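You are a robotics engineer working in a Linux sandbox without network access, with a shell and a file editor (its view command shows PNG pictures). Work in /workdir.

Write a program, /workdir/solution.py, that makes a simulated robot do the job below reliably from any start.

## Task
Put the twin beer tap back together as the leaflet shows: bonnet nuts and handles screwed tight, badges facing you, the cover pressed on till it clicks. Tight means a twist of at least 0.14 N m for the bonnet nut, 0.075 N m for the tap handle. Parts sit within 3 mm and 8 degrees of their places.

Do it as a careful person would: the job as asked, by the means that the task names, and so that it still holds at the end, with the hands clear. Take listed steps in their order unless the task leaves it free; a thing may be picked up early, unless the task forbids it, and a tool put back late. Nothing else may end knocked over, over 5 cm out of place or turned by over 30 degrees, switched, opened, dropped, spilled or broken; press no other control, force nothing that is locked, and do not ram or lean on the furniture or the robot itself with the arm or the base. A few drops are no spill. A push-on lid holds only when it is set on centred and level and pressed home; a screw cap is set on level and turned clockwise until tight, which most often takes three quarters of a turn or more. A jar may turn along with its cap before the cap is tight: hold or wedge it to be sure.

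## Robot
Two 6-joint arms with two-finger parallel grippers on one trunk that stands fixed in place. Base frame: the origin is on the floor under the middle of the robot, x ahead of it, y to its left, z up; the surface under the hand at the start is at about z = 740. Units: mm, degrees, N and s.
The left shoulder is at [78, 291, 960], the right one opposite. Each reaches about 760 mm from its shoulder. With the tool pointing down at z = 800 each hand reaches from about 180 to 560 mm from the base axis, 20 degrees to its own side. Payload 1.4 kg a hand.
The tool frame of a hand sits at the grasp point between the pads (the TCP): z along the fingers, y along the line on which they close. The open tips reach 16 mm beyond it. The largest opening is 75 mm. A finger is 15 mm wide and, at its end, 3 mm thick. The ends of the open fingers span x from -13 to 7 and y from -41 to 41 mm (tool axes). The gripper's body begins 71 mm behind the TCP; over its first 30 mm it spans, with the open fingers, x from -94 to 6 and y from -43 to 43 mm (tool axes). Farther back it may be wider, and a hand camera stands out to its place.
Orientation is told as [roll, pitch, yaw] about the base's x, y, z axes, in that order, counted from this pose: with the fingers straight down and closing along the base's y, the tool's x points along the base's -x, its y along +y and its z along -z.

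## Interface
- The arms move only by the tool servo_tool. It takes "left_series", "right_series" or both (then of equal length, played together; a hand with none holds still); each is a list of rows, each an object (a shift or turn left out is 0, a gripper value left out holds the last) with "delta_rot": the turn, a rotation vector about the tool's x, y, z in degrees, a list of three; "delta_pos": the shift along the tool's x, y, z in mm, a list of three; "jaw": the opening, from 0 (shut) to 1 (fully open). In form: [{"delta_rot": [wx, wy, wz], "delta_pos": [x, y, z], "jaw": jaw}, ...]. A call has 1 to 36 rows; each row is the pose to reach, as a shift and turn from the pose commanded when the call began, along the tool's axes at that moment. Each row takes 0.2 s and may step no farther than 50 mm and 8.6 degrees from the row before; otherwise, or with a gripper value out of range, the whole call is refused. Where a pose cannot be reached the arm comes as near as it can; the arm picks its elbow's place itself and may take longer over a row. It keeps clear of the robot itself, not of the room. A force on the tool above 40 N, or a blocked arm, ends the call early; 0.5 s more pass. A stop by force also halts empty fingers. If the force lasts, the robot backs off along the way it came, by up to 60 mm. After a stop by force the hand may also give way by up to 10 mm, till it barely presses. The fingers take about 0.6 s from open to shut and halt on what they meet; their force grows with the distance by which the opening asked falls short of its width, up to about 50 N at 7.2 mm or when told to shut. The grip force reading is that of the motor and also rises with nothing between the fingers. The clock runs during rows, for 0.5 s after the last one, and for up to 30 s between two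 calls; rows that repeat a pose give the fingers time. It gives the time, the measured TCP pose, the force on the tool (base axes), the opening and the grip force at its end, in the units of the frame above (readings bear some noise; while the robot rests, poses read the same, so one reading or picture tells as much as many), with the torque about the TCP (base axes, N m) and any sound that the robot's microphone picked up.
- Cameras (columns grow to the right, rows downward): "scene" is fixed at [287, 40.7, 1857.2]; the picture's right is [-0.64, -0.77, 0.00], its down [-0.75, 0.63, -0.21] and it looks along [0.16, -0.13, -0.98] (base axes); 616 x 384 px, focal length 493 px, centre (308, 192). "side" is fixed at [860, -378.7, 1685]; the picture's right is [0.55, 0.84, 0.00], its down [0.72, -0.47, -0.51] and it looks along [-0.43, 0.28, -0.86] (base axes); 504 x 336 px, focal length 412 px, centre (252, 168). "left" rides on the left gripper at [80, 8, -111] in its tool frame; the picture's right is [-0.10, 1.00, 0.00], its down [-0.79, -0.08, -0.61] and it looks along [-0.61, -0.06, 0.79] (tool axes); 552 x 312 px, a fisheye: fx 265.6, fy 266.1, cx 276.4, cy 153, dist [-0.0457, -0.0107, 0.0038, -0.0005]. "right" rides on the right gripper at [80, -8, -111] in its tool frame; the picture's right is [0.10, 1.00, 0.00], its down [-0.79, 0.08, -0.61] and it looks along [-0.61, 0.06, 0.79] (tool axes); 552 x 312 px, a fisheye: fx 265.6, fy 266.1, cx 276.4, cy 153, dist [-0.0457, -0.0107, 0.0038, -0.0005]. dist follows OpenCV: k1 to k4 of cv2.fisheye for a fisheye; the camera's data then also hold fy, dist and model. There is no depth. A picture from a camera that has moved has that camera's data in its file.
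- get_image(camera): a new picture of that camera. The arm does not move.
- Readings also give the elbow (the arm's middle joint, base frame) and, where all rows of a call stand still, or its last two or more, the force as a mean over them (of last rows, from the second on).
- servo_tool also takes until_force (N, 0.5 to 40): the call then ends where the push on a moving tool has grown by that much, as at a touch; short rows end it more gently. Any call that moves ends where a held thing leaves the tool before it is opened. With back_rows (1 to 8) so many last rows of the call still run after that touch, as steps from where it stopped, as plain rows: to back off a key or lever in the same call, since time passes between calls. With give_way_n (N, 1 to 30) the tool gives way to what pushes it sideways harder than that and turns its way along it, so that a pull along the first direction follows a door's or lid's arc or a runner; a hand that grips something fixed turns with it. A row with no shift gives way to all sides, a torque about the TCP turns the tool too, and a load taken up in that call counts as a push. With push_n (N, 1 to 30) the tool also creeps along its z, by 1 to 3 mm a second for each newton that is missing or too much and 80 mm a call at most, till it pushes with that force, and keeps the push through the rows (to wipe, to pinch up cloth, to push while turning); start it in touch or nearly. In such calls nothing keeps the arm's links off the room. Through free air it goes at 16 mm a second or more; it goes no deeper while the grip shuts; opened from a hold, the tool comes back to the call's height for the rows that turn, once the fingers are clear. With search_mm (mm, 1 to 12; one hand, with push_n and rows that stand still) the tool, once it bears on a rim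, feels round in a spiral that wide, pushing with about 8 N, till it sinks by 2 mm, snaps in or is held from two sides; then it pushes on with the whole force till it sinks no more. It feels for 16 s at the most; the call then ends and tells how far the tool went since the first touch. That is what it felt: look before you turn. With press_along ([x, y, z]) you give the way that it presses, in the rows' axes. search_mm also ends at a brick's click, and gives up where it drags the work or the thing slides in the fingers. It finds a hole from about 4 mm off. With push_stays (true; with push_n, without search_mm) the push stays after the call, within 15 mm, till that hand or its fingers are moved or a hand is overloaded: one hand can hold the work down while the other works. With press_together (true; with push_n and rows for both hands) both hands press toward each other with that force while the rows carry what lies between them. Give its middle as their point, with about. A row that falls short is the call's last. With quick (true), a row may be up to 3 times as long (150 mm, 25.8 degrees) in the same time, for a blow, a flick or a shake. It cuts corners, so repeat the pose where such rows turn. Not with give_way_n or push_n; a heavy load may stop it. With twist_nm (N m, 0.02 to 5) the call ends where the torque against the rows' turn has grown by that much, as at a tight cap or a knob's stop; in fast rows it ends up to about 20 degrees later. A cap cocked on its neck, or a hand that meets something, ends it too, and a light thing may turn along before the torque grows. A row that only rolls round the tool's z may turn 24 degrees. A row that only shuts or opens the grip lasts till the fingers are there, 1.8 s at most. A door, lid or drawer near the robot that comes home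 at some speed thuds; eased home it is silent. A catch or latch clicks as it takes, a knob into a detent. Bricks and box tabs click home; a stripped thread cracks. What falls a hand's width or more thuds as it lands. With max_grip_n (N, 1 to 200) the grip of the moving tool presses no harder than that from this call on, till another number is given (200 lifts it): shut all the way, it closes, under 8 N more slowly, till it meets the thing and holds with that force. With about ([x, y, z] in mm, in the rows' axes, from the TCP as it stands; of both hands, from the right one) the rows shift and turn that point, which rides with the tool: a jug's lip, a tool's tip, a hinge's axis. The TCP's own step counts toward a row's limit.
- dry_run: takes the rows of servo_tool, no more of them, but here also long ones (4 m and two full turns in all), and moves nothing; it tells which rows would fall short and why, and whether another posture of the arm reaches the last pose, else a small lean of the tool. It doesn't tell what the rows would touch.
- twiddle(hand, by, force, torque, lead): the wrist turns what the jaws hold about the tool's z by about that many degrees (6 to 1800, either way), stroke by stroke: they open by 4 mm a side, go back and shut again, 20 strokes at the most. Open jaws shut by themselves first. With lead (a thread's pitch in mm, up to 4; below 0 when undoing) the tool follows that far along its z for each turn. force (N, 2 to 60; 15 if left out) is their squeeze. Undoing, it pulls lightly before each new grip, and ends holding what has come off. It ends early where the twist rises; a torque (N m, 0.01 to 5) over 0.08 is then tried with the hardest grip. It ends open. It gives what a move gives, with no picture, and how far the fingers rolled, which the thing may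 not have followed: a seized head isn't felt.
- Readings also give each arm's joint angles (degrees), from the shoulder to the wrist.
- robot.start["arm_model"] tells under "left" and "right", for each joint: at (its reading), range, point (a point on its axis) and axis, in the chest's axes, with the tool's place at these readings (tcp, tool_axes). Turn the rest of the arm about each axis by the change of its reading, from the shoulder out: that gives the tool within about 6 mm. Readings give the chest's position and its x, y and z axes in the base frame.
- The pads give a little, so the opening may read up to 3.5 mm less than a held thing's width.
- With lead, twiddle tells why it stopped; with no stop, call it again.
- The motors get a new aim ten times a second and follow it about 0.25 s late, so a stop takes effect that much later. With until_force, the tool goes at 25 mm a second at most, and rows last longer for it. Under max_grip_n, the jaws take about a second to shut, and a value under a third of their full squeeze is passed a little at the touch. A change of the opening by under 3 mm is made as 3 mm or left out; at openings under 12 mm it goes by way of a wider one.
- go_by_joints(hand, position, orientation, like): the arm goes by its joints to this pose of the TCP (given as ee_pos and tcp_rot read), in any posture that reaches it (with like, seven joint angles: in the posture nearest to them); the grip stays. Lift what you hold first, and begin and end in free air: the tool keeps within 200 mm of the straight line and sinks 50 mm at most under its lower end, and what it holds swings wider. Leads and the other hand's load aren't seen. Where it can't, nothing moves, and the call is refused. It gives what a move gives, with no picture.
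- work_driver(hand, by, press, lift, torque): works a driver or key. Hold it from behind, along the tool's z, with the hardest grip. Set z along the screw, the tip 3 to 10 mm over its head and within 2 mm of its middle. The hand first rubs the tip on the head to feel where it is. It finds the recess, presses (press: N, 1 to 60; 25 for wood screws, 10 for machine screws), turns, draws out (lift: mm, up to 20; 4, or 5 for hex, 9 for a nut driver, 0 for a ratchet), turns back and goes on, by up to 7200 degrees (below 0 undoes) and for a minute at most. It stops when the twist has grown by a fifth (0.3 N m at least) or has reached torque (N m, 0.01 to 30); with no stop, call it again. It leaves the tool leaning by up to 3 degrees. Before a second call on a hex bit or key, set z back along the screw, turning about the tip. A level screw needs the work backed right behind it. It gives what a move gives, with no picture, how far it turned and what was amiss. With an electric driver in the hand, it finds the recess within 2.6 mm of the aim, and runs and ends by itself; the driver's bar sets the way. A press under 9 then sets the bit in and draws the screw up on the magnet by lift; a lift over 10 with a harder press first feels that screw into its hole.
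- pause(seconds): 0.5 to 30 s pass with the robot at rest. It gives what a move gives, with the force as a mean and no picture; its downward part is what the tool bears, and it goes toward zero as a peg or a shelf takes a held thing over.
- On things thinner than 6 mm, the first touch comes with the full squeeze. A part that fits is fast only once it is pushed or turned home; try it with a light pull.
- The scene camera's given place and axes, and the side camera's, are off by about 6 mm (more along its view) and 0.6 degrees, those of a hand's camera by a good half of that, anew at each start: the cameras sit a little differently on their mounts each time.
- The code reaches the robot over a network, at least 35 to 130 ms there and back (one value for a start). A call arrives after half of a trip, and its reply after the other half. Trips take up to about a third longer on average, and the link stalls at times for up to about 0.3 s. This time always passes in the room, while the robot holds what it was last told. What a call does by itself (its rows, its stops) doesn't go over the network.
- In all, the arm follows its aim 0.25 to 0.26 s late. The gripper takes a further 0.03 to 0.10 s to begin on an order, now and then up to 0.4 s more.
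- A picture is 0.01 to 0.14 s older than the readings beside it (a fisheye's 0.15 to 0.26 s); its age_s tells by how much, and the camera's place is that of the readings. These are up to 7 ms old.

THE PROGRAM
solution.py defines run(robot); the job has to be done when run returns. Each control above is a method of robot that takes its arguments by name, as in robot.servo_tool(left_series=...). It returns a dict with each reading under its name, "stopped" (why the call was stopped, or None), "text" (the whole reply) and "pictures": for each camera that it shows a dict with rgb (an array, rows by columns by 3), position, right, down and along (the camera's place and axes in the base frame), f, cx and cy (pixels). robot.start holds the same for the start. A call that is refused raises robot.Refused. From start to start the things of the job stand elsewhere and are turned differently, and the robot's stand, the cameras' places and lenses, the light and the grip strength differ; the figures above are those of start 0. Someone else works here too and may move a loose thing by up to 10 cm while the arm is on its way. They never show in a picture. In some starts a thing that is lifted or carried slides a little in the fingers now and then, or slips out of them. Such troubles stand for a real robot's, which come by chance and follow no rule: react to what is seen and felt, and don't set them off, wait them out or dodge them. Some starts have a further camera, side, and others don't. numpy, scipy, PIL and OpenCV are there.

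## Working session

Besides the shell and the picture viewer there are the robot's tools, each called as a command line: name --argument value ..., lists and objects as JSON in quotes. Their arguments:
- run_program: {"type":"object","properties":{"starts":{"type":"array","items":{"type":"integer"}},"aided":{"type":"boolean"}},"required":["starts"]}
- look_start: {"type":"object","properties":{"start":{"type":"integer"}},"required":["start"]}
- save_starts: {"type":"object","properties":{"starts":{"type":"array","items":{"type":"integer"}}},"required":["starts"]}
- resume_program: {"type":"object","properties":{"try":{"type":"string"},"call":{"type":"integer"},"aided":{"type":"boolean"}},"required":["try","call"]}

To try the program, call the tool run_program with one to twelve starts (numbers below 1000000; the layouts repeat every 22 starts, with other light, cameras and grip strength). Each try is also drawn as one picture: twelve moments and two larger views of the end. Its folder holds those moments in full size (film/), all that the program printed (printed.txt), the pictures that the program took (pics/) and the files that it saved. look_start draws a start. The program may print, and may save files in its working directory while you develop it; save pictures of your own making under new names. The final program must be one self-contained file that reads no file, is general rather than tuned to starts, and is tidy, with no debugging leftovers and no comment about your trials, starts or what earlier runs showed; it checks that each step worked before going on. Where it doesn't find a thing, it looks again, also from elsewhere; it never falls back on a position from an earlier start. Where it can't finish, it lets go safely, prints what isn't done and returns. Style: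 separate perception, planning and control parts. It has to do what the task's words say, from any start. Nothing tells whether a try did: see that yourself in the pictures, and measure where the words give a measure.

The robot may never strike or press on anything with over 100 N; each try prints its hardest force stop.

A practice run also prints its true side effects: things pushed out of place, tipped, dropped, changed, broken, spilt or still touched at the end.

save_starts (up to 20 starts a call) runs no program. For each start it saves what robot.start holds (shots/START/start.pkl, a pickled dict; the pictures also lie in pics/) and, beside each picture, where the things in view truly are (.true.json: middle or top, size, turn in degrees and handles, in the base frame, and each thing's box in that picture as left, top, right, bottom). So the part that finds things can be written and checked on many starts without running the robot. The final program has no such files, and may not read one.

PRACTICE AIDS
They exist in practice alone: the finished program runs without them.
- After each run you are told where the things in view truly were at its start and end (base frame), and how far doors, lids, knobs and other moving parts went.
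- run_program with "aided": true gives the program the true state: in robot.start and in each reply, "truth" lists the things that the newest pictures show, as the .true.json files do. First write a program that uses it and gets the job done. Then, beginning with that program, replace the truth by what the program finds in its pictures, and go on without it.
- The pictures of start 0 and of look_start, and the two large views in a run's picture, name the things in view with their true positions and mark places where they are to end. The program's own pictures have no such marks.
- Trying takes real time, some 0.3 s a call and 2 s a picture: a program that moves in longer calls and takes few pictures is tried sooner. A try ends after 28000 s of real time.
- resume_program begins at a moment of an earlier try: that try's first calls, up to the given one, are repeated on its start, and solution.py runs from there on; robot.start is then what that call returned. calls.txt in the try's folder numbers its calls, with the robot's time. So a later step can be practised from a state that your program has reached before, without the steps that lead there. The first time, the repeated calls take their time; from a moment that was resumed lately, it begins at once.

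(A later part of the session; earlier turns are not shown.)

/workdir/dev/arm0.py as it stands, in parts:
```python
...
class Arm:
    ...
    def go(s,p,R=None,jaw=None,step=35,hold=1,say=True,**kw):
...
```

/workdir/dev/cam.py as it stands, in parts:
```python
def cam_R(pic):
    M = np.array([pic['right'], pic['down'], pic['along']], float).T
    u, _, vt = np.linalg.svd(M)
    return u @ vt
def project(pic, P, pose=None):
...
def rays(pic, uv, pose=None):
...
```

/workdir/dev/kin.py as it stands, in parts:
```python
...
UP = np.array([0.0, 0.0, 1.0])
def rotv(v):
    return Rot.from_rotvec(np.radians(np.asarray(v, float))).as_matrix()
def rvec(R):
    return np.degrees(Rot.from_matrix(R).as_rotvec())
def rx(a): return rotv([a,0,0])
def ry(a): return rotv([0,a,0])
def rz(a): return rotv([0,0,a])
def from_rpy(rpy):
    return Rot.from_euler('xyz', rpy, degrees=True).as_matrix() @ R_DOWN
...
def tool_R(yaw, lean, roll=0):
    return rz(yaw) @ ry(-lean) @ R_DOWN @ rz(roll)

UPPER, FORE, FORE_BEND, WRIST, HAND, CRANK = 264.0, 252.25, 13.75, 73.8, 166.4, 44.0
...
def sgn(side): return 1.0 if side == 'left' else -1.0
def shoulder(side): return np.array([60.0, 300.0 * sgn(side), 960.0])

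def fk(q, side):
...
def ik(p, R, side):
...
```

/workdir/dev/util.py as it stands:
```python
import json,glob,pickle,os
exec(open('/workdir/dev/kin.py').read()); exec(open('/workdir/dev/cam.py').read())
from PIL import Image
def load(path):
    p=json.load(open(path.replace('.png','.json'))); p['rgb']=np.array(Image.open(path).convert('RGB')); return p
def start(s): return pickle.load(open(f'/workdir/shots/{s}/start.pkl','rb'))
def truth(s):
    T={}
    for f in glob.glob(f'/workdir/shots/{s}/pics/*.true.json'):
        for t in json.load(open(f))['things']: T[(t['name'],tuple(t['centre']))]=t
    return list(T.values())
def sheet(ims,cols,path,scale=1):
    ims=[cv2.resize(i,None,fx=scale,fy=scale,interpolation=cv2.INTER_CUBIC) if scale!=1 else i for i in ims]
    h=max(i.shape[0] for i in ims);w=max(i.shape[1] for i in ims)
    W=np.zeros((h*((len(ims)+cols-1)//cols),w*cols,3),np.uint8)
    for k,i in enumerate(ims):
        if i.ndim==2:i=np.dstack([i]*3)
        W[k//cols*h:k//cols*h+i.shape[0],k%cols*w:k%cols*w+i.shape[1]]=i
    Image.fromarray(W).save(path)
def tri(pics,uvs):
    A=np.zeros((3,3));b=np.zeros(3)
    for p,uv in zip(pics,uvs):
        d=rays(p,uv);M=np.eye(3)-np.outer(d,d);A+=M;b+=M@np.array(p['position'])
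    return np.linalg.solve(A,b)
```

View /workdir/v/a.png

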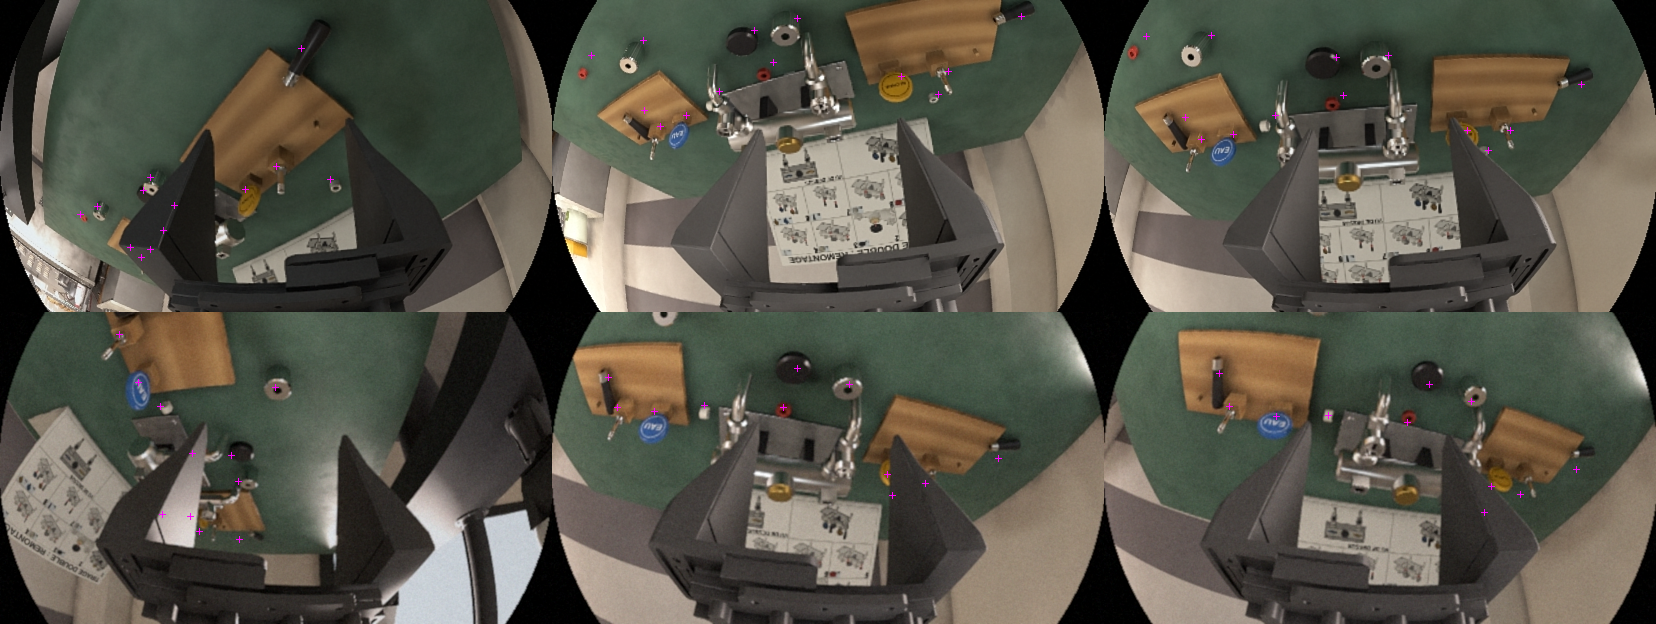

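```bash
cd /workdir/dev && cat > fit0.py <<'E'
def unit(v):
    v=np.asarray(v,float); return v/(np.linalg.norm(v,axis=-1,keepdims=True)+1e-12)
def frame_z(a):
    a=unit(a); x=np.cross([0,1.,0],a) if abs(a[1])<0.9 else np.cross([1.,0,0],a); x=unit(x)
    return np.stack([x,np.cross(a,x),a],1)
def lathe_edges(profile, o, R, C, step=3.0, creases=True):
    """profile: (r,z) going counter-clockwise (outside on the right): bottom centre -> out -> up -> in"""
    c=R.T@(C-o); P=[];T=[];N=[];K=[]
    pr=np.asarray(profile,float); d=np.diff(pr,axis=0); nr=unit(np.stack([d[:,1],-d[:,0]],1))
    for k in range(1,len(pr)-1):
        r,z=pr[k]; n=max(10,int(2*np.pi*r/step)); th=np.arange(n)*2*np.pi/n
        e=np.stack([np.cos(th),np.sin(th),0*th],1); p=e*r+[0,0,z]; v=c-p
        vr=(v*e).sum(1); f0=nr[k-1,0]*vr+nr[k-1,1]*v[:,2]>0; f1=nr[k,0]*vr+nr[k,1]*v[:,2]>0
        keep=(f0!=f1)|(f0&f1&creases)
        P.append(p[keep]);T.append(np.stack([-e[:,1],e[:,0],0*th],1)[keep]);K.append(np.where((f0!=f1)[keep],0,1))
    rho=np.hypot(c[0],c[1]); ph=np.arctan2(c[1],c[0])
    for k in range(len(d)):
        if nr[k,0]<0.2: continue
        cs=(nr[k,0]*pr[k,0]-nr[k,1]*(c[2]-pr[k,1]))/(nr[k,0]*rho+1e-9)
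        if abs(cs)>=1: continue
        n=max(1,int(np.linalg.norm(d[k])/step)); s=(np.arange(n)+.5)/n
        for sg in(1,-1):
            th=ph+sg*np.arccos(cs); e=np.array([np.cos(th),np.sin(th),0])
            q=pr[k]+s[:,None]*d[k]
            P.append(q[:,:1]*e+q[:,1:]*UP);T.append(np.tile(unit(d[k,0]*e+d[k,1]*UP),(n,1)));K.append(np.zeros(n,int))
    return np.concatenate(P)@R.T+o, np.concatenate(T)@R.T, np.concatenate(K)
def poly_edges(V,step=4.0,closed=True):
    V=np.asarray(V,float);P=[];T=[]
    for a,b in zip(V,np.roll(V,-1,0)) if closed else zip(V[:-1],V[1:]):
        n=max(1,int(np.linalg.norm(b-a)/step)); s=(np.arange(n)+.5)/n
        P.append(a+s[:,None]*(b-a));T.append(np.tile(unit(b-a),(n,1)))
    return np.concatenate(P),np.concatenate(T)
def prep(pic,sigma=0.8):
    im=pic['rgb'].astype(np.float32)
    L=np.log(cv2.GaussianBlur(im,(0,0),sigma)+12)
    F=np.dstack([L.mean(2)*0.7,(L[...,0]-L[...,1])*1.6,(L[...,2]-L[...,1])*1.2])
    gx=cv2.Sobel(F,cv2.CV_32F,1,0,ksize=3)/8; gy=cv2.Sobel(F,cv2.CV_32F,0,1,ksize=3)/8
    return gx,gy
def samp(img,uv):
    sh=uv.shape[:-1]; m=uv.reshape(-1,sh[-1] if len(sh)>1 else 1,2).astype(np.float32)
    o=cv2.remap(img,m[...,0],m[...,1],cv2.INTER_LINEAR,borderMode=cv2.BORDER_CONSTANT)
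    return o.reshape(sh+img.shape[2:])
def profiles(G,u,n,S):
    uv=u[:,None]+S[None,:,None]*n[:,None]
    gx=samp(G[0],uv);gy=samp(G[1],uv)
    a=np.linalg.norm(gx*n[:,None,:1]+gy*n[:,None,1:],axis=-1)
    b=np.linalg.norm(-gx*n[:,None,1:]+gy*n[:,None,:1],axis=-1)
    return np.maximum(a-b,0)
def normals(pic,P,T,pose):
    u=project(pic,P,pose); t=unit(project(pic,P+0.1*T,pose)-u)
    return u,np.stack([t[:,1],-t[:,0]],1)
def grip_mask(pic,side):
    m=np.zeros(pic['rgb'].shape[:2],np.uint8)
    a=np.array([(212,118),(190,150),(112,225),(112,255),(160,290),(160,312),(425,312),(425,290),(462,255),(462,215),(400,145),(347,108),(338,120),(348,240),(280,250),(280,275),(228,275),(226,130)])
    if side=='right': a=a*[-1,1]+[552,0]
    cv2.fillPoly(m,[a.astype(np.int32)],1)
    yy,xx=np.mgrid[:m.shape[0],:m.shape[1]]
    m[np.hypot(xx-276,yy-153)>268]=1; m[:2]=1
    return m
def fit_cam(pic,side,edges,pose,sig=(4,3,2,1.5,1,1,0.8),prior=(8,4)):
    G=prep(pic); mask=grip_mask(pic,side); C0,R0=pose; x=np.zeros(6)
    def mk(x): return C0+x[:3],rotv(x[3:])@R0
    def vis(x):
        P,T=edges(mk(x)[0]); u,n=normals(pic,P,T,mk(x))
        ok=(u[:,0]>2)&(u[:,0]<549)&(u[:,1]>2)&(u[:,1]<309)&(((P-mk(x)[0])@mk(x)[1][:,2])>0)
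        ok[ok]=mask[u[ok,1].astype(int),u[ok,0].astype(int)]==0
        return P[ok],T[ok],u[ok],n[ok]
    P,T,u,n=vis(x)
    if len(P)<40: return None
    S=np.arange(-30,30.1,1.); E=profiles(G,u,n,S); E=np.minimum(E,0.08); E=cv2.GaussianBlur(E,(5,1),1.2)
    J=np.stack([((project(pic,P,mk(x+np.eye(6)[k]*.01))-u)*n).sum(1)/.01 for k in range(6)],1)
    g=np.stack(np.meshgrid(*[np.arange(-5,5.1,.5)]*3),-1).reshape(-1,3)
    idx=np.clip(np.round(g@J[:,3:].T).astype(int)+30,0,60)
    x[3:]=g[np.argmax(E[np.arange(len(P))[None],idx].sum(1))]
    W0=np.diag([1/prior[0]**2]*3+[1/prior[1]**2]*3)
    for s in sig:
        P,T,u,n=vis(x); S=np.arange(-3*s-1,3*s+1.01,.25); E=np.minimum(profiles(G,u,n,S),.2)**2
        J=np.stack([((project(pic,P,mk(x+np.eye(6)[k]*.01))-u)*n).sum(1)/.01 for k in range(6)],1)
        dx=np.zeros(6)
        for it in range(12):
            w=E*np.exp(-.5*((S[None]-(J@dx)[:,None])/s)**2); tot=w.sum(1)*.25/s
            m=(w*S).sum(1)/(w.sum(1)+1e-12); ww=tot/(tot+0.002)/(s*s)
            H=J.T@(J*ww[:,None])+W0
            dx=np.linalg.solve(H,J.T@(ww*m)-W0@x)
        x=x+dx
    return mk(x),np.sqrt(np.diag(np.linalg.inv(H))),(ww*s*s).mean(),u
E
cat > study.py <<'E'
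from util import *
exec(open('fit0.py').read())
PROF={'seat ring':[(0,-6),(9,-6),(9,6),(0,6)],'friction ring':[(0,-4.5),(10.5,-4.5),(10.5,4.5),(0,4.5)],'manifold cover':[(0,-7),(22,-7),(22,5),(20,7),(0,7)],'bonnet nut':[(0,-17.5),(17,-17.5),(17,16),(15.5,17.5),(0,17.5)]}
def mk_edges(T):
    def edges(C):
        P=[];Tn=[]
        for t in T:
            c=np.array(t['centre']);Rz=rz(t['yaw'])
            if t['name'] in PROF and t['tilt']==0:
                a=lathe_edges(PROF[t['name']],c,np.eye(3),C,creases=t['name']=='bonnet nut')
            elif 'badge' in t['name']:
                a=lathe_edges([(0,-4),(25,-4),(25,4),(0,4)],c+[0,0,9],Rz@rx(90),C,creases=False)
            elif 'board' in t['name']:
                V=np.array([[-115,-75,0],[115,-75,0],[115,75,0],[-115,75,0]])@Rz.T+[c[0],c[1],750]
                a=[[],[]]
                for i in range(4):
                    nn=np.cross(V[(i+1)%4]-V[i],UP); low=(C-V[i])@nn>0
                    e=poly_edges(np.array([V[i],V[(i+1)%4]])-[0,0,10*low],8,False); a[0].append(e[0]);a[1].append(e[1])
                a=[np.concatenate(a[0]),np.concatenate(a[1])]
            else: continue
            P.append(a[0]);Tn.append(a[1])
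        return np.concatenate(P),np.concatenate(Tn)
    return edges
OUT={}
for s in (0,3,13):
    D=pickle.load(open(f'../runs/005_start{s}/cal.pkl','rb')); ims=[]; OUT[s]=[]
    for side,q,(p,R),pic,_,cmd in D:
        pose=(np.array(pic['position']),cam_R(pic))
        r=fit_cam(pic,side,mk_edges(truth(s)),pose)
        if r is None: continue
        (C,Rc),sd,qual,u=r
        dR=Rc@pose[1].T; tcp=C+dR@(p-pose[0])
        im=pic['rgb'].copy()
        for a in u: im[int(round(a[1])),int(round(a[0]))]=(255,0,255)
        ims.append(im); OUT[s].append((side,q,p,R,pose,(C,Rc),sd,qual,pic))
        if s==0: print(side[0],np.array(q)[[0,1,3,4,5,6]].round(0),'dtcp',(tcp-p).round(1),'rot(tool)',(R.T@rvec(dR)).round(1),sd.round(1)[[0,3]],round(qual,2))
    if s==0: sheet(ims[1::8],3,'../v/a.png')
pickle.dump(OUT,open('cal_out.pkl','wb'))
E
time python3 study.py
```

```text
l [  1.  23.  84.  68.  87. -38.] dtcp [ 0.6 -1.1 -1.1] rot(tool) [1.1 2.2 0.5] [0.9 0.1] 0.82
l [ 13.  23.  83.  77.  93. -52.] dtcp [ 0.3  1.  -5. ] rot(tool) [1.4 1.  0.7] [1.2 0.1] 0.79
l [29. 34. 67. 52. 86. -9.] dtcp [ 2.7  3.6 -9.2] rot(tool) [-0.   2.6  0.9] [0.5 0. ] 0.88
l [40. 46. 40. 79. 98. 27.] dtcp [ 3.4  5.8 -8.6] rot(tool) [-1.8  2.   1.3] [0.5 0. ] 0.89
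l [ 20.  24.  75.  75.  68. -72.] dtcp [-3.6  1.3 -4.5] rot(tool) [1.4 1.3 0. ] [1.  0.1] 0.8
l [ 11.  39.  60.  79.  88. -46.] dtcp [ 0.4  1.4 -5.9] rot(tool) [1.6 1.  0.9] [1.6 0.3] 0.92
l [  6.  -7. 108.  68.  86. -21.] dtcp [-1.4 -0.4 -3.5] rot(tool) [0.3 2.1 0.7] [1.  0.1] 0.86
l [ 53.  37.  56.  75. 111.  60.] dtcp [ 6.2  8.9 -8.9] rot(tool) [-2.5  0.6  2. ] [0.4 0. ] 0.88
l [ 46.  15.  90.  52. 108.  35.] dtcp [ 5.2  6.8 -9.2] rot(tool) [-2.   1.8  1.9] [0.4 0. ] 0.86
l [ 33.   4.  97.  64.  85. -18.] dtcp [ 4.   3.6 -6. ] rot(tool) [0.5 2.7 0.8] [0.8 0.1] 0.87
l [ 22. -20. 119.  56.  89.  -1.] dtcp [ 2.3  1.9 -8.3] rot(tool) [-0.2  2.2  1.1] [0.7 0.1] 0.84
l [ 30.  45.  40.  81.  70. -55.] dtcp [-0.9  3.3 -5.4] rot(tool) [1.1 2.2 0.2] [0.8 0.1] 0.85
l [ 14.  -4. 116.  64.  85. -53.] dtcp [-0.8  0.3 -4. ] rot(tool) [1.6 1.4 0.3] [0.8 0.1] 0.77
l [43. 33. 63. 64. 92.  6.] dtcp [ 5.7  5.9 -8.9] rot(tool) [-0.7  2.8  1. ] [0.5 0.1] 0.87
l [ 23.  29.  65.  67.  76. -37.] dtcp [ 2.7  1.6 -6.1] rot(tool) [1.2 2.7 0. ] [0.7 0.1] 0.84
l [24. 23. 85. 69. 90.  6.] dtcp [ 1.7  2.3 -4.7] rot(tool) [-0.7  2.3  0.9] [0.7 0.1] 0.84
l [ 49.  31.  71.  66. 105.  52.] dtcp [ 5.   8.7 -8.2] rot(tool) [-2.4  1.   1.8] [0.4 0. ] 0.87
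l [39. 12. 95. 62. 93. 13.] dtcp [ 3.8  5.2 -6.6] rot(tool) [-1.2  2.4  1.2] [0.7 0.1] 0.83
l [  7.  25.  72.  81.  80. -81.] dtcp [ 1.7 -1.3 -4.1] rot(tool) [2.5 0.7 0.3] [0.9 0.1] 0.8
l [44. 49. 41. 83. 90.  2.] dtcp [ 3.7  5.5 -7.6] rot(tool) [-0.7  2.5  0.9] [0.5 0.1] 0.86
l [ 22.   2.  99.  57.  85. -12.] dtcp [ 2.1  2.2 -6.8] rot(tool) [-0.   2.6  0.6] [0.8 0.1] 0.86
l [ 35.   3. 108.  58.  83. -37.] dtcp [ 3.2  5.3 -6.5] rot(tool) [1.  2.2 0.4] [0.6 0.1] 0.84
l [ -3.  11.  93.  69.  79. -58.] dtcp [ 0.3 -1.1 -3.6] rot(tool) [1.7 1.4 0.5] [1.7 0.1] 0.71
l [ 29.   7.  95.  56.  71. -39.] dtcp [-1.1  2.4 -6.7] rot(tool) [0.7 2.2 0.2] [0.8 0.1] 0.83
r [ -6.   8. 102.  71.  74. -93.] dtcp [-4.4  2.3  1.5] rot(tool) [ 1.1 -1.4  4.5] [0.7 0.1] 0.78
r [27. 36. 61. 82. 92. 46.] dtcp [ 6.3 -0.3 -1.2] rot(tool) [-1.1  0.4  4.5] [0.6 0. ] 0.85
r [28. 21. 79. 55. 91.  2.] dtcp [-0.7  3.2 -0.4] rot(tool) [-0.7 -0.7  4.1] [0.8 0.1] 0.9
r [ 20.  43.  52.  84.  86. -74.] dtcp [-6.   3.1  1. ] rot(tool) [ 0.6 -1.1  4.2] [1.1 0.1] 0.8
r [ -3.  -7. 113.  70.  77. -72.] dtcp [-1.3  5.2 -0.5] rot(tool) [ 0.5 -1.7  4.2] [0.6 0. ] 0.72
r [  4.   5. 108.  67.  90. -48.] dtcp [-1.8  5.4 -2.7] rot(tool) [-0.2 -1.9  4.7] [0.6 0.1] 0.7
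r [ 24.  -5. 115.  47.  74. -34.] dtcp [0.3 1.7 3.1] rot(tool) [-0.9 -0.9  4.2] [0.8 0.1] 0.83
r [38. 18. 92. 65. 92. 24.] dtcp [ 3.7  3.  -0.8] rot(tool) [-1.   0.2  4.6] [0.5 0.1] 0.83
r [39. 18. 93. 53. 97. 23.] dtcp [ 2.3  3.9 -0.9] rot(tool) [-0.7  0.2  4.5] [0.4 0. ] 0.87
r [  1.   6. 105.  47.  81. -22.] dtcp [3.8 3.2 1.5] rot(tool) [-0.9 -1.   4.2] [0.8 0. ] 0.75
r [50. 31. 60. 84. 95. 50.] dtcp [ 4.   3.1 -1.3] rot(tool) [-0.7  0.6  4.3] [0.6 0.1] 0.84
r [38. 13. 95. 62. 90.  1.] dtcp [ 0.3  3.5 -0.8] rot(tool) [-0.9 -0.4  4.4] [0.5 0.1] 0.83
r [  2.   4. 102.  75.  90. -14.] dtcp [ 3.3  5.5 -3.1] rot(tool) [-1.1 -1.5  4.8] [0.7 0.1] 0.82
r [ 53.  32.  73.  62. 102.  44.] dtcp [ 2.4  2.5 -1. ] rot(tool) [-0.7  0.7  4.2] [0.4 0. ] 0.85
r [26. 13. 91. 66. 90. -3.] dtcp [ 0.9  4.  -1. ] rot(tool) [-0.7 -0.7  4.6] [0.8 0.1] 0.85
r [  6.  23.  82.  75.  93. -93.] dtcp [-5.2  2.9 -1.8] rot(tool) [ 0.6 -1.5  4.5] [1.  0.1] 0.8
r [22. 20. 82. 70. 91.  7.] dtcp [ 5.9  2.7 -0.1] rot(tool) [-1.3  0.3  4.5] [0.8 0.1] 0.85
r [ 20.   9. 106.  67.  89.  25.] dtcp [ 6.6  3.1 -1.5] rot(tool) [-1.2  0.1  4.3] [0.4 0. ] 0.82
r [23. 16. 84. 75. 91. 11.] dtcp [ 5.6  3.6 -0.5] rot(tool) [-1.2  0.   4.7] [0.7 0.1] 0.83
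r [ 22.   3. 109.  56.  92.  11.] dtcp [ 2.8  4.6 -0.8] rot(tool) [-1.1 -0.4  4.3] [0.5 0. ] 0.83
r [25. 18. 86. 55. 95. 14.] dtcp [4.8 2.1 0.7] rot(tool) [-1.   0.1  4.4] [0.7 0. ] 0.89
r [  5.  13.  93.  73.  89. -34.] dtcp [ 0.9  8.5 -4.1] rot(tool) [-0.1 -1.2  4.9] [1.  0.1] 0.81
r [ 16.  12.  98.  57.  86. -18.] dtcp [4.9 4.1 1.9] rot(tool) [-1.2 -0.1  4.3] [1.1 0.1] 0.84
r [ 45.  37.  50.  79. 110.  58.] dtcp [ 4.1  1.6 -0.4] rot(tool) [-0.6  0.9  4.3] [0.6 0. ] 0.88
real	0m16.394s
user	0m28.523s
sys	0m1.151s
```

View /workdir/v/a.png

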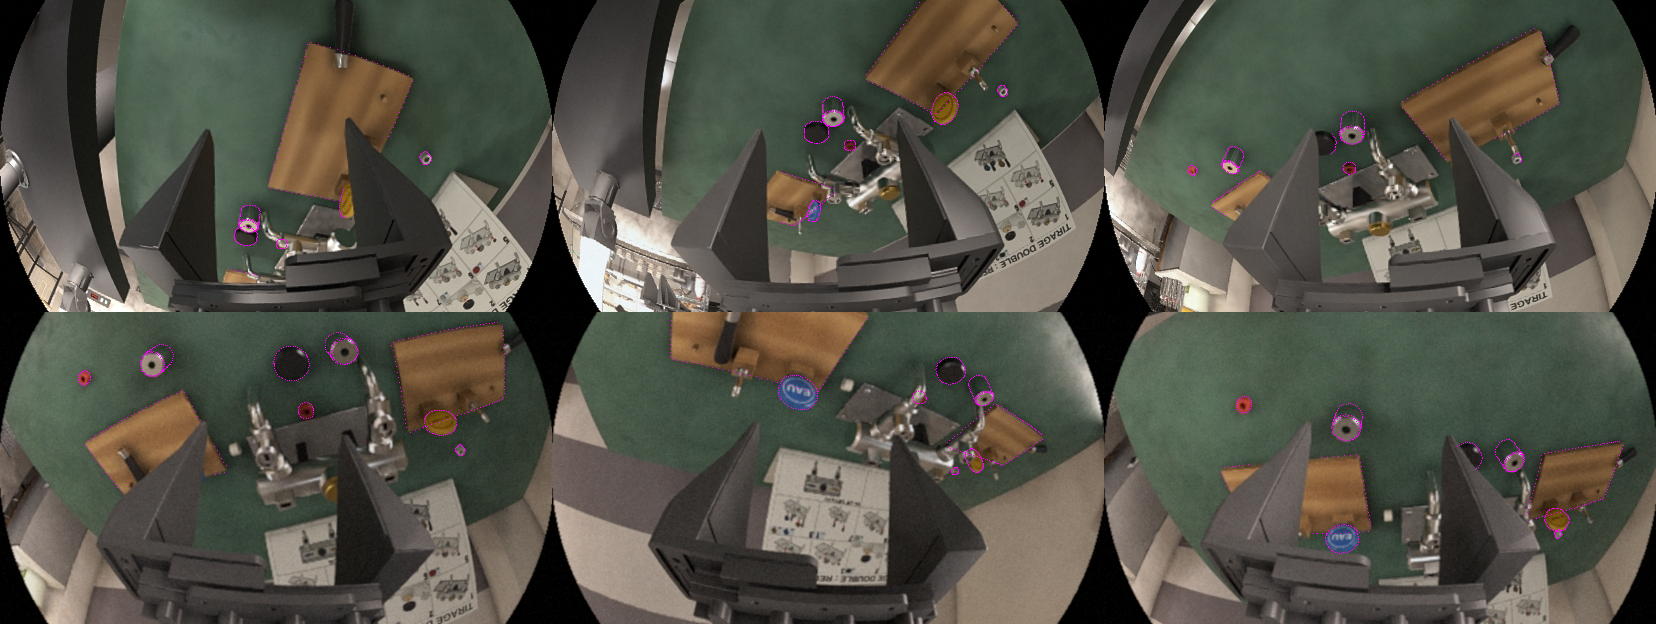

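```bash
cd /workdir/dev && cat > study2.py <<'E'
from util import *
from scipy.optimize import least_squares
np.set_printoptions(suppress=True,linewidth=200,precision=2)
OUT=pickle.load(open('cal_out.pkl','rb'))
def chain(q,side):
    sg=sgn(side);H=rz(-sg*q[0]);d=lambda a:H@np.array([math.sin(math.radians(a)),0,math.cos(math.radians(a))])
    S=shoulder(side)+H@[20,0,0];E=S+UPPER*d(q[1]);W=E+FORE*d(q[1]+q[2]-FORE_BEND);a=q[1]+q[2]+q[3];Y=W+WRIST*d(a)
    p,R=fk(q,side)
    pts=[shoulder(side),S,E,W,Y,Y];ax=[-sg*UP,H[:,1],H[:,1],H[:,1],sg*(H@ry(a-180))[:,0],-sg*R[:,2]]
    m=[(0,S),(1.3,(S+E)/2),(1.0,(E+W)/2),(.45,(W+Y)/2),(.4,Y),(.7,Y+70*R[:,2])]
    tau=[sum(mm*9.81e-3*np.cross(c-pts[j],-UP)@ax[j] for mm,c in m[j:]) for j in range(6)]
    return np.array(tau)
for s in OUT:
  for side in('left','right'):
    D=[d for d in OUT[s] if d[0]==side and d[7]>.65 and d[6][:3].max()<2.5]
    Q=[ik(d[2],d[3],side) for d in D]; TAU=[chain(q,side) for q in Q]
    def res(x,use):
        r=[]
        for d,q,t in zip(D,Q,TAU):
            dq=x[:6]+use*np.r_[0,x[12:16],0]*t
            p,R=fk(q+dq,side); p0,R0=d[2],d[3]
            C=p+R@(R0.T@(d[4][0]-p0)+x[6:9]); Rc=R@rotv(x[9:12])@R0.T@d[4][1]
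            r+=list(C-d[5][0])+list(4*rvec(Rc@d[5][1].T))
        return np.r_[r,x[:6]/3,x[6:9]/3,x[9:12]/.4,x[12:]/1]
    for use in(0,1):
        r=least_squares(res,np.zeros(16),args=(use,),loss='soft_l1',f_scale=2); e=r.fun[:6*len(D)].reshape(-1,6)/[1,1,1,4,4,4]
        print(s,side,len(D),'dq',r.x[:6],'cam',r.x[6:12],'k',r.x[12:],'rms',np.sqrt((e**2).mean(0)))
print(np.array(TAU).min(0),np.array(TAU).max(0))
E
python3 study2.py
```

```text
0 left 24 dq [-0.45  1.21 -0.36  1.57  0.47 -1.33] cam [-5.07  0.12  1.47 -0.02 -0.    0.01] k [0. 0. 0. 0.] rms [1.77 1.55 2.11 0.31 0.27 0.17]
0 left 24 dq [-0.46  1.29 -3.93  1.86  0.49 -1.34] cam [-5.19 -0.05  2.52  0.01 -0.17  0.01] k [-0.01  0.63  0.03  1.27] rms [1.77 1.55 1.93 0.27 0.25 0.16]
0 right 24 dq [-0.71 -0.45  0.98 -0.98 -1.31  3.71] cam [-3.69  0.99 -0.35  0.22 -0.07  0.03] k [0. 0. 0. 0.] rms [2.31 1.35 1.54 0.19 0.35 0.21]
0 right 24 dq [-0.7  -0.72  1.39 -0.93 -1.28  3.72] cam [-3.66  0.97  0.32  0.17 -0.11  0.03] k [ 0.03 -0.1   0.54  0.37] rms [2.37 1.35 1.47 0.18 0.33 0.21]
3 left 24 dq [ 0.53  0.14  1.37 -1.18  1.87 -1.06] cam [-6.35 -2.81 -1.61 -0.29  0.17  0.11] k [0. 0. 0. 0.] rms [1.05 1.11 3.49 0.39 0.22 0.2 ]
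3 left 24 dq [ 0.54  0.1   2.79 -1.19  1.92 -1.05] cam [-6.4  -2.83 -1.   -0.25  0.08  0.11] k [ 0.   -0.29  0.58  0.78] rms [1.13 1.13 3.36 0.36 0.21 0.2 ]
3 right 24 dq [-0.15  1.7  -1.08  1.57  0.68  0.63] cam [-3.41 -1.06 -7.81 -0.03  0.02  0.06] k [0. 0. 0. 0.] rms [2.22 2.35 3.87 0.39 0.44 0.23]
3 right 24 dq [-0.22  2.77 -1.33  1.61  0.64  0.56] cam [-3.03 -0.56 -7.39  0.03 -0.08  0.04] k [-0.12  0.    0.61 -0.31] rms [2.16 2.34 3.77 0.41 0.39 0.23]
13 left 23 dq [-1.    1.04  0.31  1.16 -0.61  1.1 ] cam [-5.01  1.04 -0.78 -0.28  0.24 -0.07] k [0. 0. 0. 0.] rms [1.95 1.7  1.79 0.16 0.27 0.16]
13 left 23 dq [-1.02  1.49 -1.02  1.28 -0.55  1.09] cam [-4.93  0.78  0.2  -0.23  0.05 -0.06] k [-0.04  0.2   0.56  1.21] rms [1.76 1.71 1.66 0.16 0.28 0.15]
13 right 24 dq [ 0.28 -0.85  1.35 -1.66  0.05  0.11] cam [ 5.2   0.53 -5.65  0.06  0.32 -0.02] k [0. 0. 0. 0.] rms [2.25 1.71 2.03 0.25 0.51 0.19]
13 right 24 dq [ 0.33 -1.84 -2.46 -1.22  0.08  0.15] cam [ 4.9   0.26 -4.31  0.01  0.26 -0.01] k [ 0.11  0.69 -0.57  1.38] rms [2.24 1.69 1.8  0.24 0.47 0.19]
[ 0.    4.15  4.92 -0.06 -0.17 -0.  ] [ 0.   10.64  5.67  0.61  0.13  0.  ]
```

```bash
cd /workdir/dev
cat > e1.py <<'E'
import pickle
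def run(robot):
    L=Arm(robot,'left');B=Arm(robot,'right');D=[]
    def snap(tag,A):
        o=robot.get_image(camera=A.side)['pictures'][A.side]
        r=robot.pause(seconds=0.5)
        D.append((tag,A.side,o,{k:v for k,v in r.items() if k!='pictures'}))
    L.go((250,380,900),tool_R(0,-5),say=False);B.go((250,-400,900),tool_R(0,-5),say=False)
    for A in(L,B):
        for j in(1,.7,.45,.25,0):
            A.go(A.p,jaw=j,hold=4,say=False);snap('own',A)
    # right hand looks at the left hand
    B.go((300,-250,1000),tool_R(0,10),say=False)
    L.go((300,40,920),tool_R(0,0),say=False)
    for j in(0,.5):
      for yaw in(0,-45,-90,-135):
        if L.go((300,40,920),tool_R(yaw,0),jaw=j,say=False) is None: continue
        B.go((300,-75,915),tool_R(90,55),jaw=1,say=False);snap('other',B)
    L.go((300,90,920),tool_R(0,0),say=False)
    B.go((300,-150,960),tool_R(90,55),jaw=1,say=False);snap('other',B)
    pickle.dump(D,open('d.pkl','wb'))
E
cat kin.py cam.py arm0.py e1.py > ../solution.py
```

```text
(no output)
```

run_program --starts '[0]'

```text
start 0: the program ran to its end; ended at 85 s after 70 calls; force stops 0; side effects: none; picture: runs/006_start0/film.png
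truly, at the start (base frame, mm): seat ring middle [669.0, 201.0, 746.0], turned -77.0 degrees; ball lever middle [547.0, 189.0, 788.0], turned -85.0 degrees; friction ring middle [512.0, -75.0, 744.0], turned -126.0 degrees; beer badge middle [553.0, 114.0, 783.0], turned -85.0 degrees; seat ring middle [540.0, -192.0, 749.0], turned 3.0 degrees; ball lever middle [542.0, -339.0, 788.0], turned -89.0 degrees; friction ring middle [329.0, -373.0, 744.0], turned -37.0 degrees; water badge middle [540.0, -264.0, 783.0], turned -89.0 degrees; bonnet nut middle [431.0, -10.0, 757.0], turned -172.0 degrees; tap handle middle [456.0, 322.0, 755.0], turned 47.0 degrees; bonnet nut middle [366.0, -233.0, 757.0], turned 152.0 degrees; tap handle middle [508.0, -372.0, 761.0], turned 179.0 degrees; manifold cover middle [438.0, -75.0, 747.0], turned -50.0 degrees; parts board middle [507.0, 186.0, 759.0], turned -85.0 degrees; parts board middle [502.0, -340.0, 759.0], turned -89.0 degrees
truly, at the end (base frame, mm): seat ring middle [669.0, 201.0, 746.0], turned -77.0 degrees; ball lever middle [547.0, 189.0, 788.0], turned -85.0 degrees; friction ring middle [512.0, -75.0, 744.0], turned -126.0 degrees; beer badge middle [553.0, 114.0, 783.0], turned -85.0 degrees; seat ring middle [540.0, -192.0, 749.0], turned 3.0 degrees; ball lever middle [542.0, -339.0, 788.0], turned -89.0 degrees; friction ring middle [329.0, -373.0, 744.0], turned -37.0 degrees; water badge middle [540.0, -264.0, 783.0], turned -89.0 degrees; bonnet nut middle [431.0, -10.0, 757.0], turned -172.0 degrees; tap handle middle [456.0, 322.0, 755.0], turned 47.0 degrees; bonnet nut middle [366.0, -233.0, 757.0], turned 152.0 degrees; tap handle middle [508.0, -372.0, 761.0], turned 179.0 degrees;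 manifold cover middle [438.0, -75.0, 747.0], turned -50.0 degrees; parts board middle [507.0, 186.0, 759.0], turned -85.0 degrees; parts board middle [502.0, -340.0, 759.0], turned -89.0 degrees
```

```bash
cd /workdir/dev && python3 - <<'E'
from util import *
D=pickle.load(open('../runs/006_start0/d.pkl','rb'))
print([(d[0],d[1],d[3][d[1]+'_grip_width']) for d in D])
g=lambda im:(255*(im/255.)**.6).astype(np.uint8)
sheet([g(D[i][2]['rgb'][90:,90:470]) for i in (0,2,4,9)],2,'../v/a.png',2.3)
sheet([g(D[i][2]['rgb'][0:280,110:440]) for i in (10,11,12,14,15,16)],3,'../v/b.png',1.8)
E
```

```text
[('own', 'left', 75.0), ('own', 'left', 53.0), ('own', 'left', 34.1), ('own', 'left', 18.9), ('own', 'left', 0.0), ('own', 'right', 75.0), ('own', 'right', 53.0), ('own', 'right', 34.1), ('own', 'right', 18.9), ('own', 'right', 0.0), ('other', 'right', 75.0), ('other', 'right', 75.0), ('other', 'right', 75.0), ('other', 'right', 75.0), ('other', 'right', 75.0), ('other', 'right', 75.0), ('other', 'right', 75.0), ('other', 'right', 75.0), ('other', 'right', 75.0)]
```

View /workdir/v/a.png

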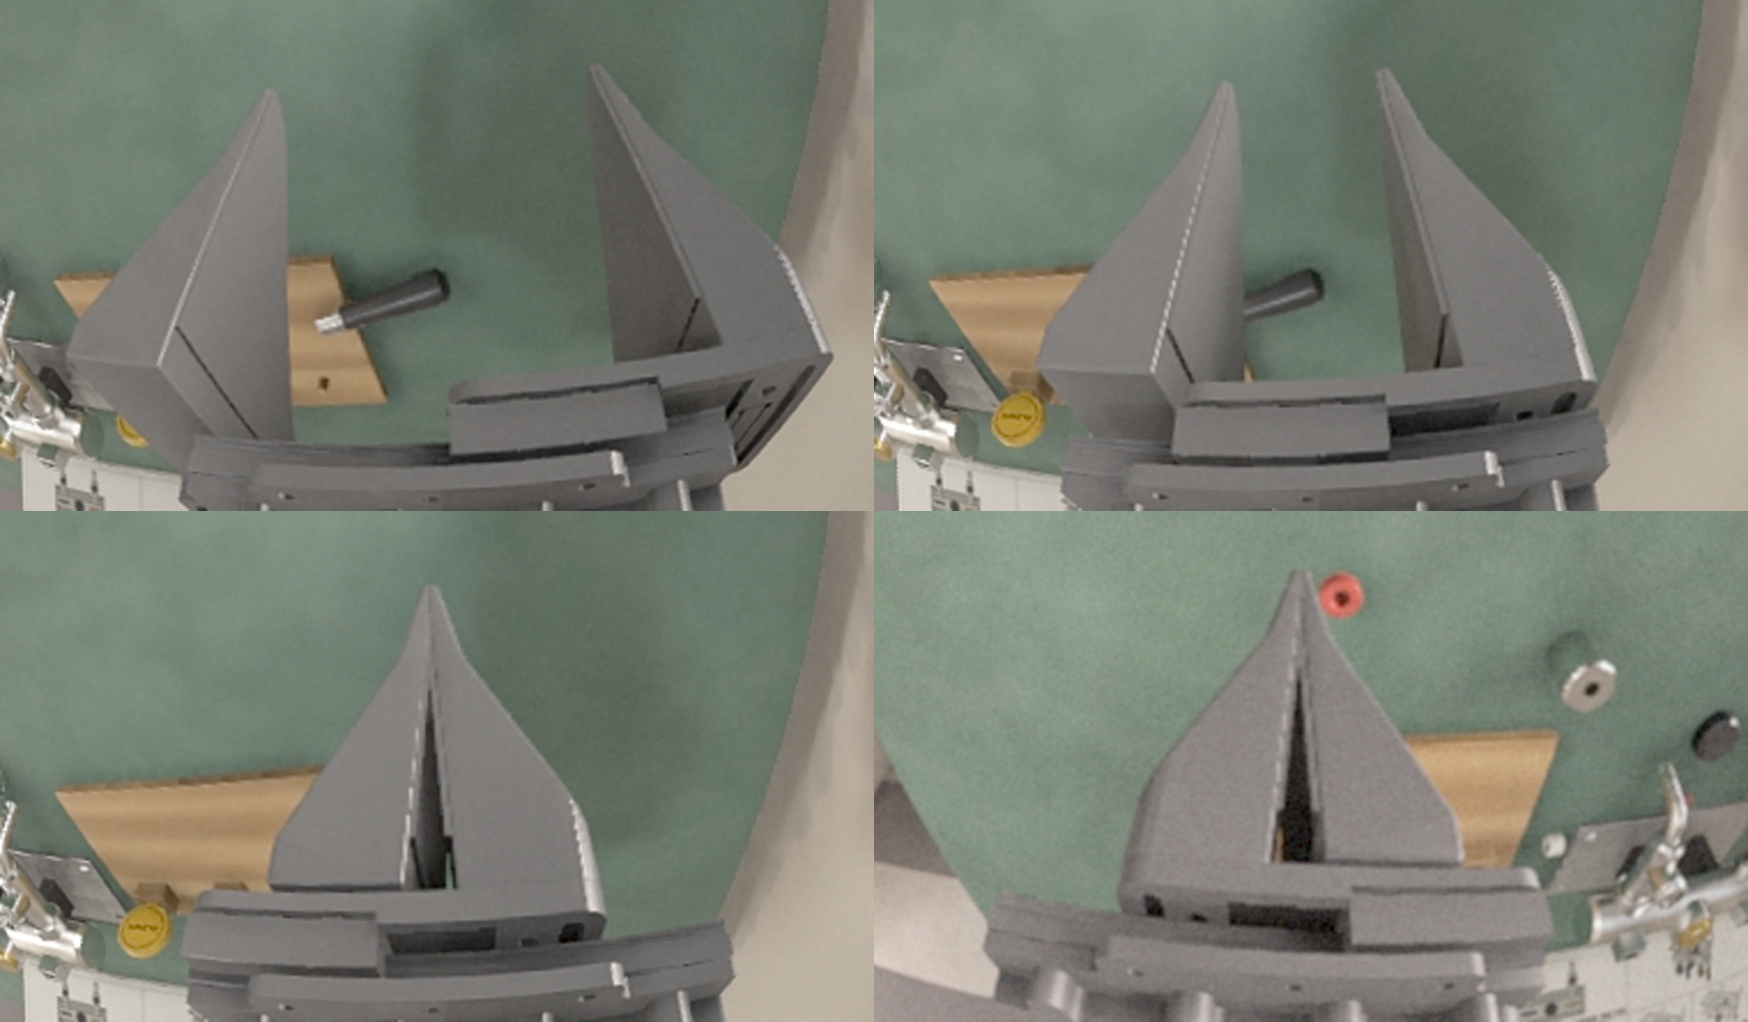

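View /workdir/v/b.png

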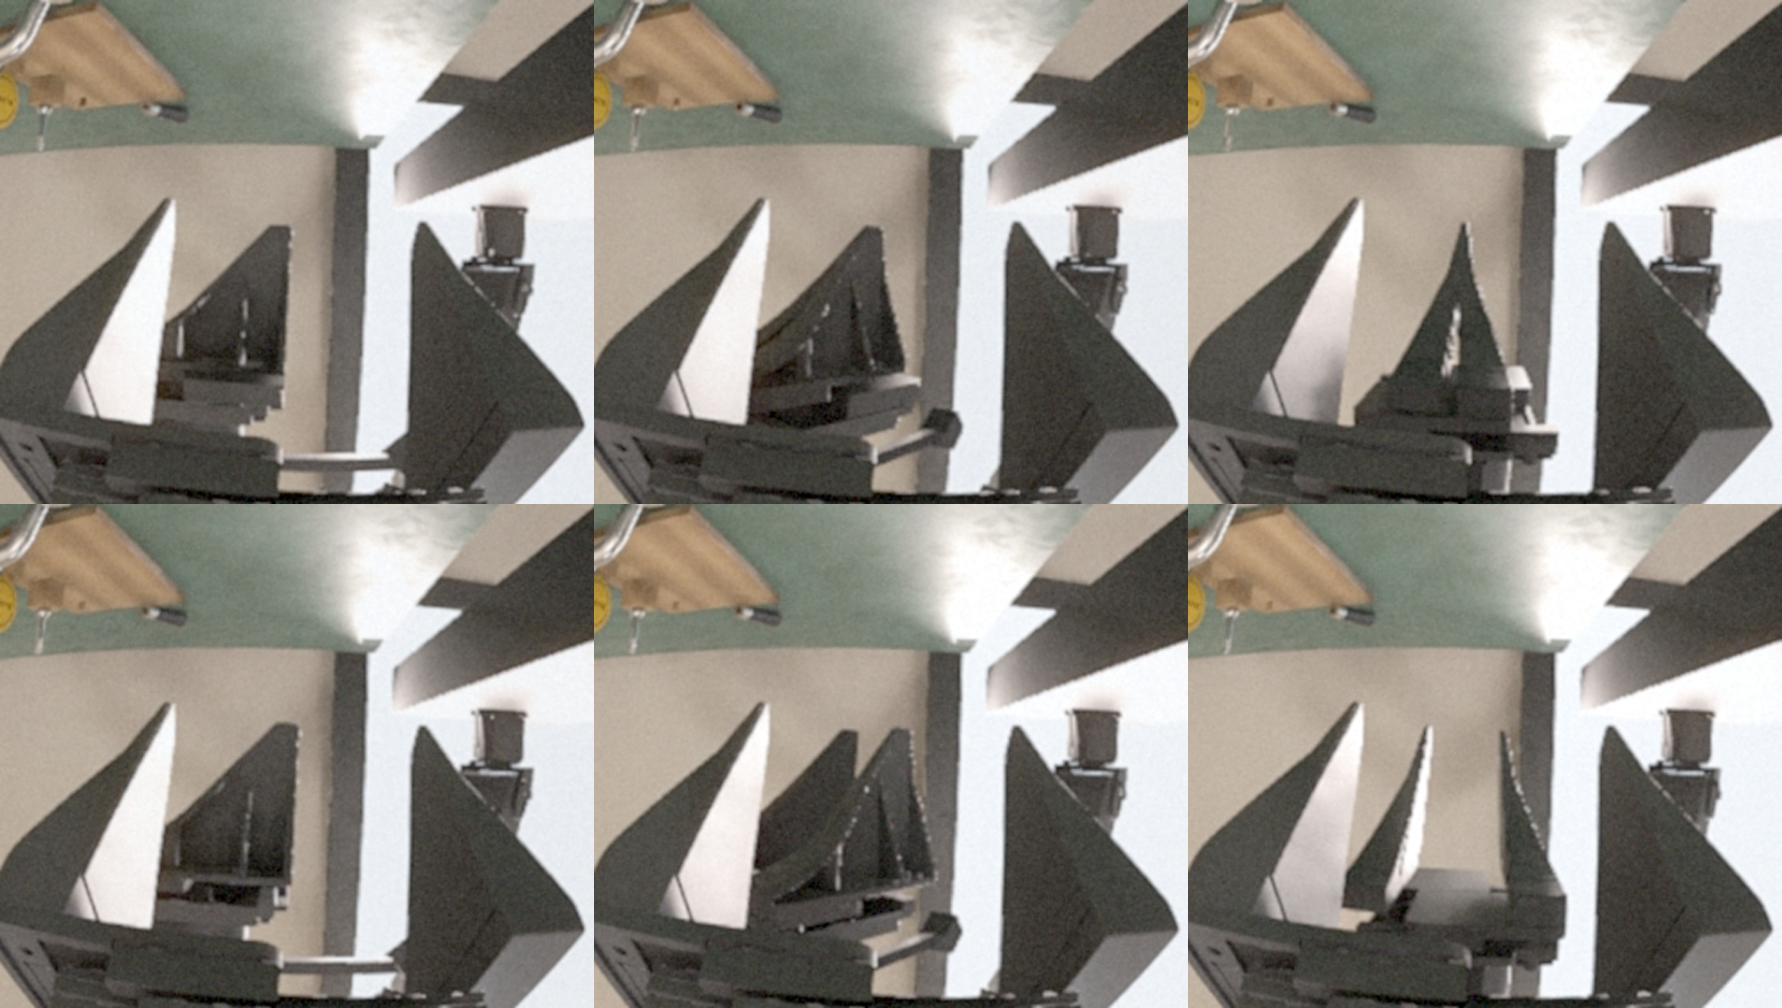

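```bash
cd /workdir/dev && cat > fing.py <<'E'
from util import *
exec(open('fit0.py').read())
np.set_printoptions(suppress=True,linewidth=200,precision=2)
D=pickle.load(open('../runs/006_start0/d.pkl','rb'))
def mount(d):
    side=d[1];p=np.array(d[3][side+'_ee_pos']);R=from_rpy(d[3][side+'_tcp_rot'])
    return R.T@(np.array(d[2]['position'])-p),R.T@cam_R(d[2])
if __name__=='__main__':
    print(mount(D[0]),mount(D[5]))
    C,Rc=mount(D[0]);pic=D[0][2]
    px=lambda a:(np.array(a)+.5)/2.3-.5+[90,90]
    def tr(obs):
        A=np.zeros((3,3));b=np.zeros(3)
        for uv,sh in obs:
            d=rays(pic,px(uv),(C,Rc));M=np.eye(3)-np.outer(d,d);A+=M;b+=M@(C-[0,sh,0])
        return np.linalg.solve(A,b)
    print('tipR',tr([((596,66),37.5),((510,70),17.05),((436,585-511),0)]))
    print('tipL',tr([((270,90),-37.5),((352,84),-17.05),((427,586-511),0)]))
    print('inR',tr([((697,298),37.5),((573,315),17.05),((451,835-511),0)]))
    print('inL',tr([((160,365),-37.5),((279,370),-17.05),((401,884-511),0)]))
    print('inL2',tr([((178,328),-37.5),((296,330),-17.05),((413,840-511),0)]))
    print('kinkR',tr([((652,140),37.5),((556,140),17.05),((465,657-511),0)]))
    print('outR',tr([((780,248),37.5),((676,265),17.05),((572,800-511),0)]))
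    print('outR2',tr([((831,354),37.5),((720,380),17.05),((604,915-511),0)]))
    print('outL',tr([((85,310),-37.5),((172,330),-17.05),((277,840-511),0)]))
    print('outL2',tr([((68,355),-37.5),((164,366),-17.05),((270,884-511),0)]))
    print('rail',tr([((447,405),37.5),((300,405),17.05),((184,915-511),0)]))
    d=rays(pic,px((293,440)),(C,Rc));print('slopeL',C+d*(-37.5-1-C[1])/d[1])
    d=rays(pic,px((286,130)),(C,Rc));print('slopeL',C+d*(-37.5-1-C[1])/d[1])
E
python3 fing.py
```

```text
(array([  80.31,    8.48, -110.76]), array([[-0.1 , -0.79, -0.61],
       [ 1.  , -0.08, -0.06],
       [ 0.  , -0.61,  0.79]])) (array([  80.24,   -7.89, -110.5 ]), array([[ 0.1 , -0.79, -0.61],
       [ 1.  ,  0.08,  0.06],
       [-0.  , -0.61,  0.79]]))
tipR [7.69 2.9  9.66]
tipL [8.44 0.74 8.62]
inR [  7.7    4.8  -59.05]
inL [  8.28  -2.62 -66.95]
inL2 [  8.73  -0.99 -59.94]
kinkR [  7.66   8.49 -18.35]
outR [  7.07  23.29 -52.18]
outR2 [  6.13  24.89 -73.42]
outL [  7.91 -22.18 -58.42]
outL2 [  8.77 -21.39 -67.28]
rail [  8.88 -33.45 -73.19]
slopeL [-55.12 -38.5  -49.15]
slopeL [ -9.28 -38.5   17.1 ]
```

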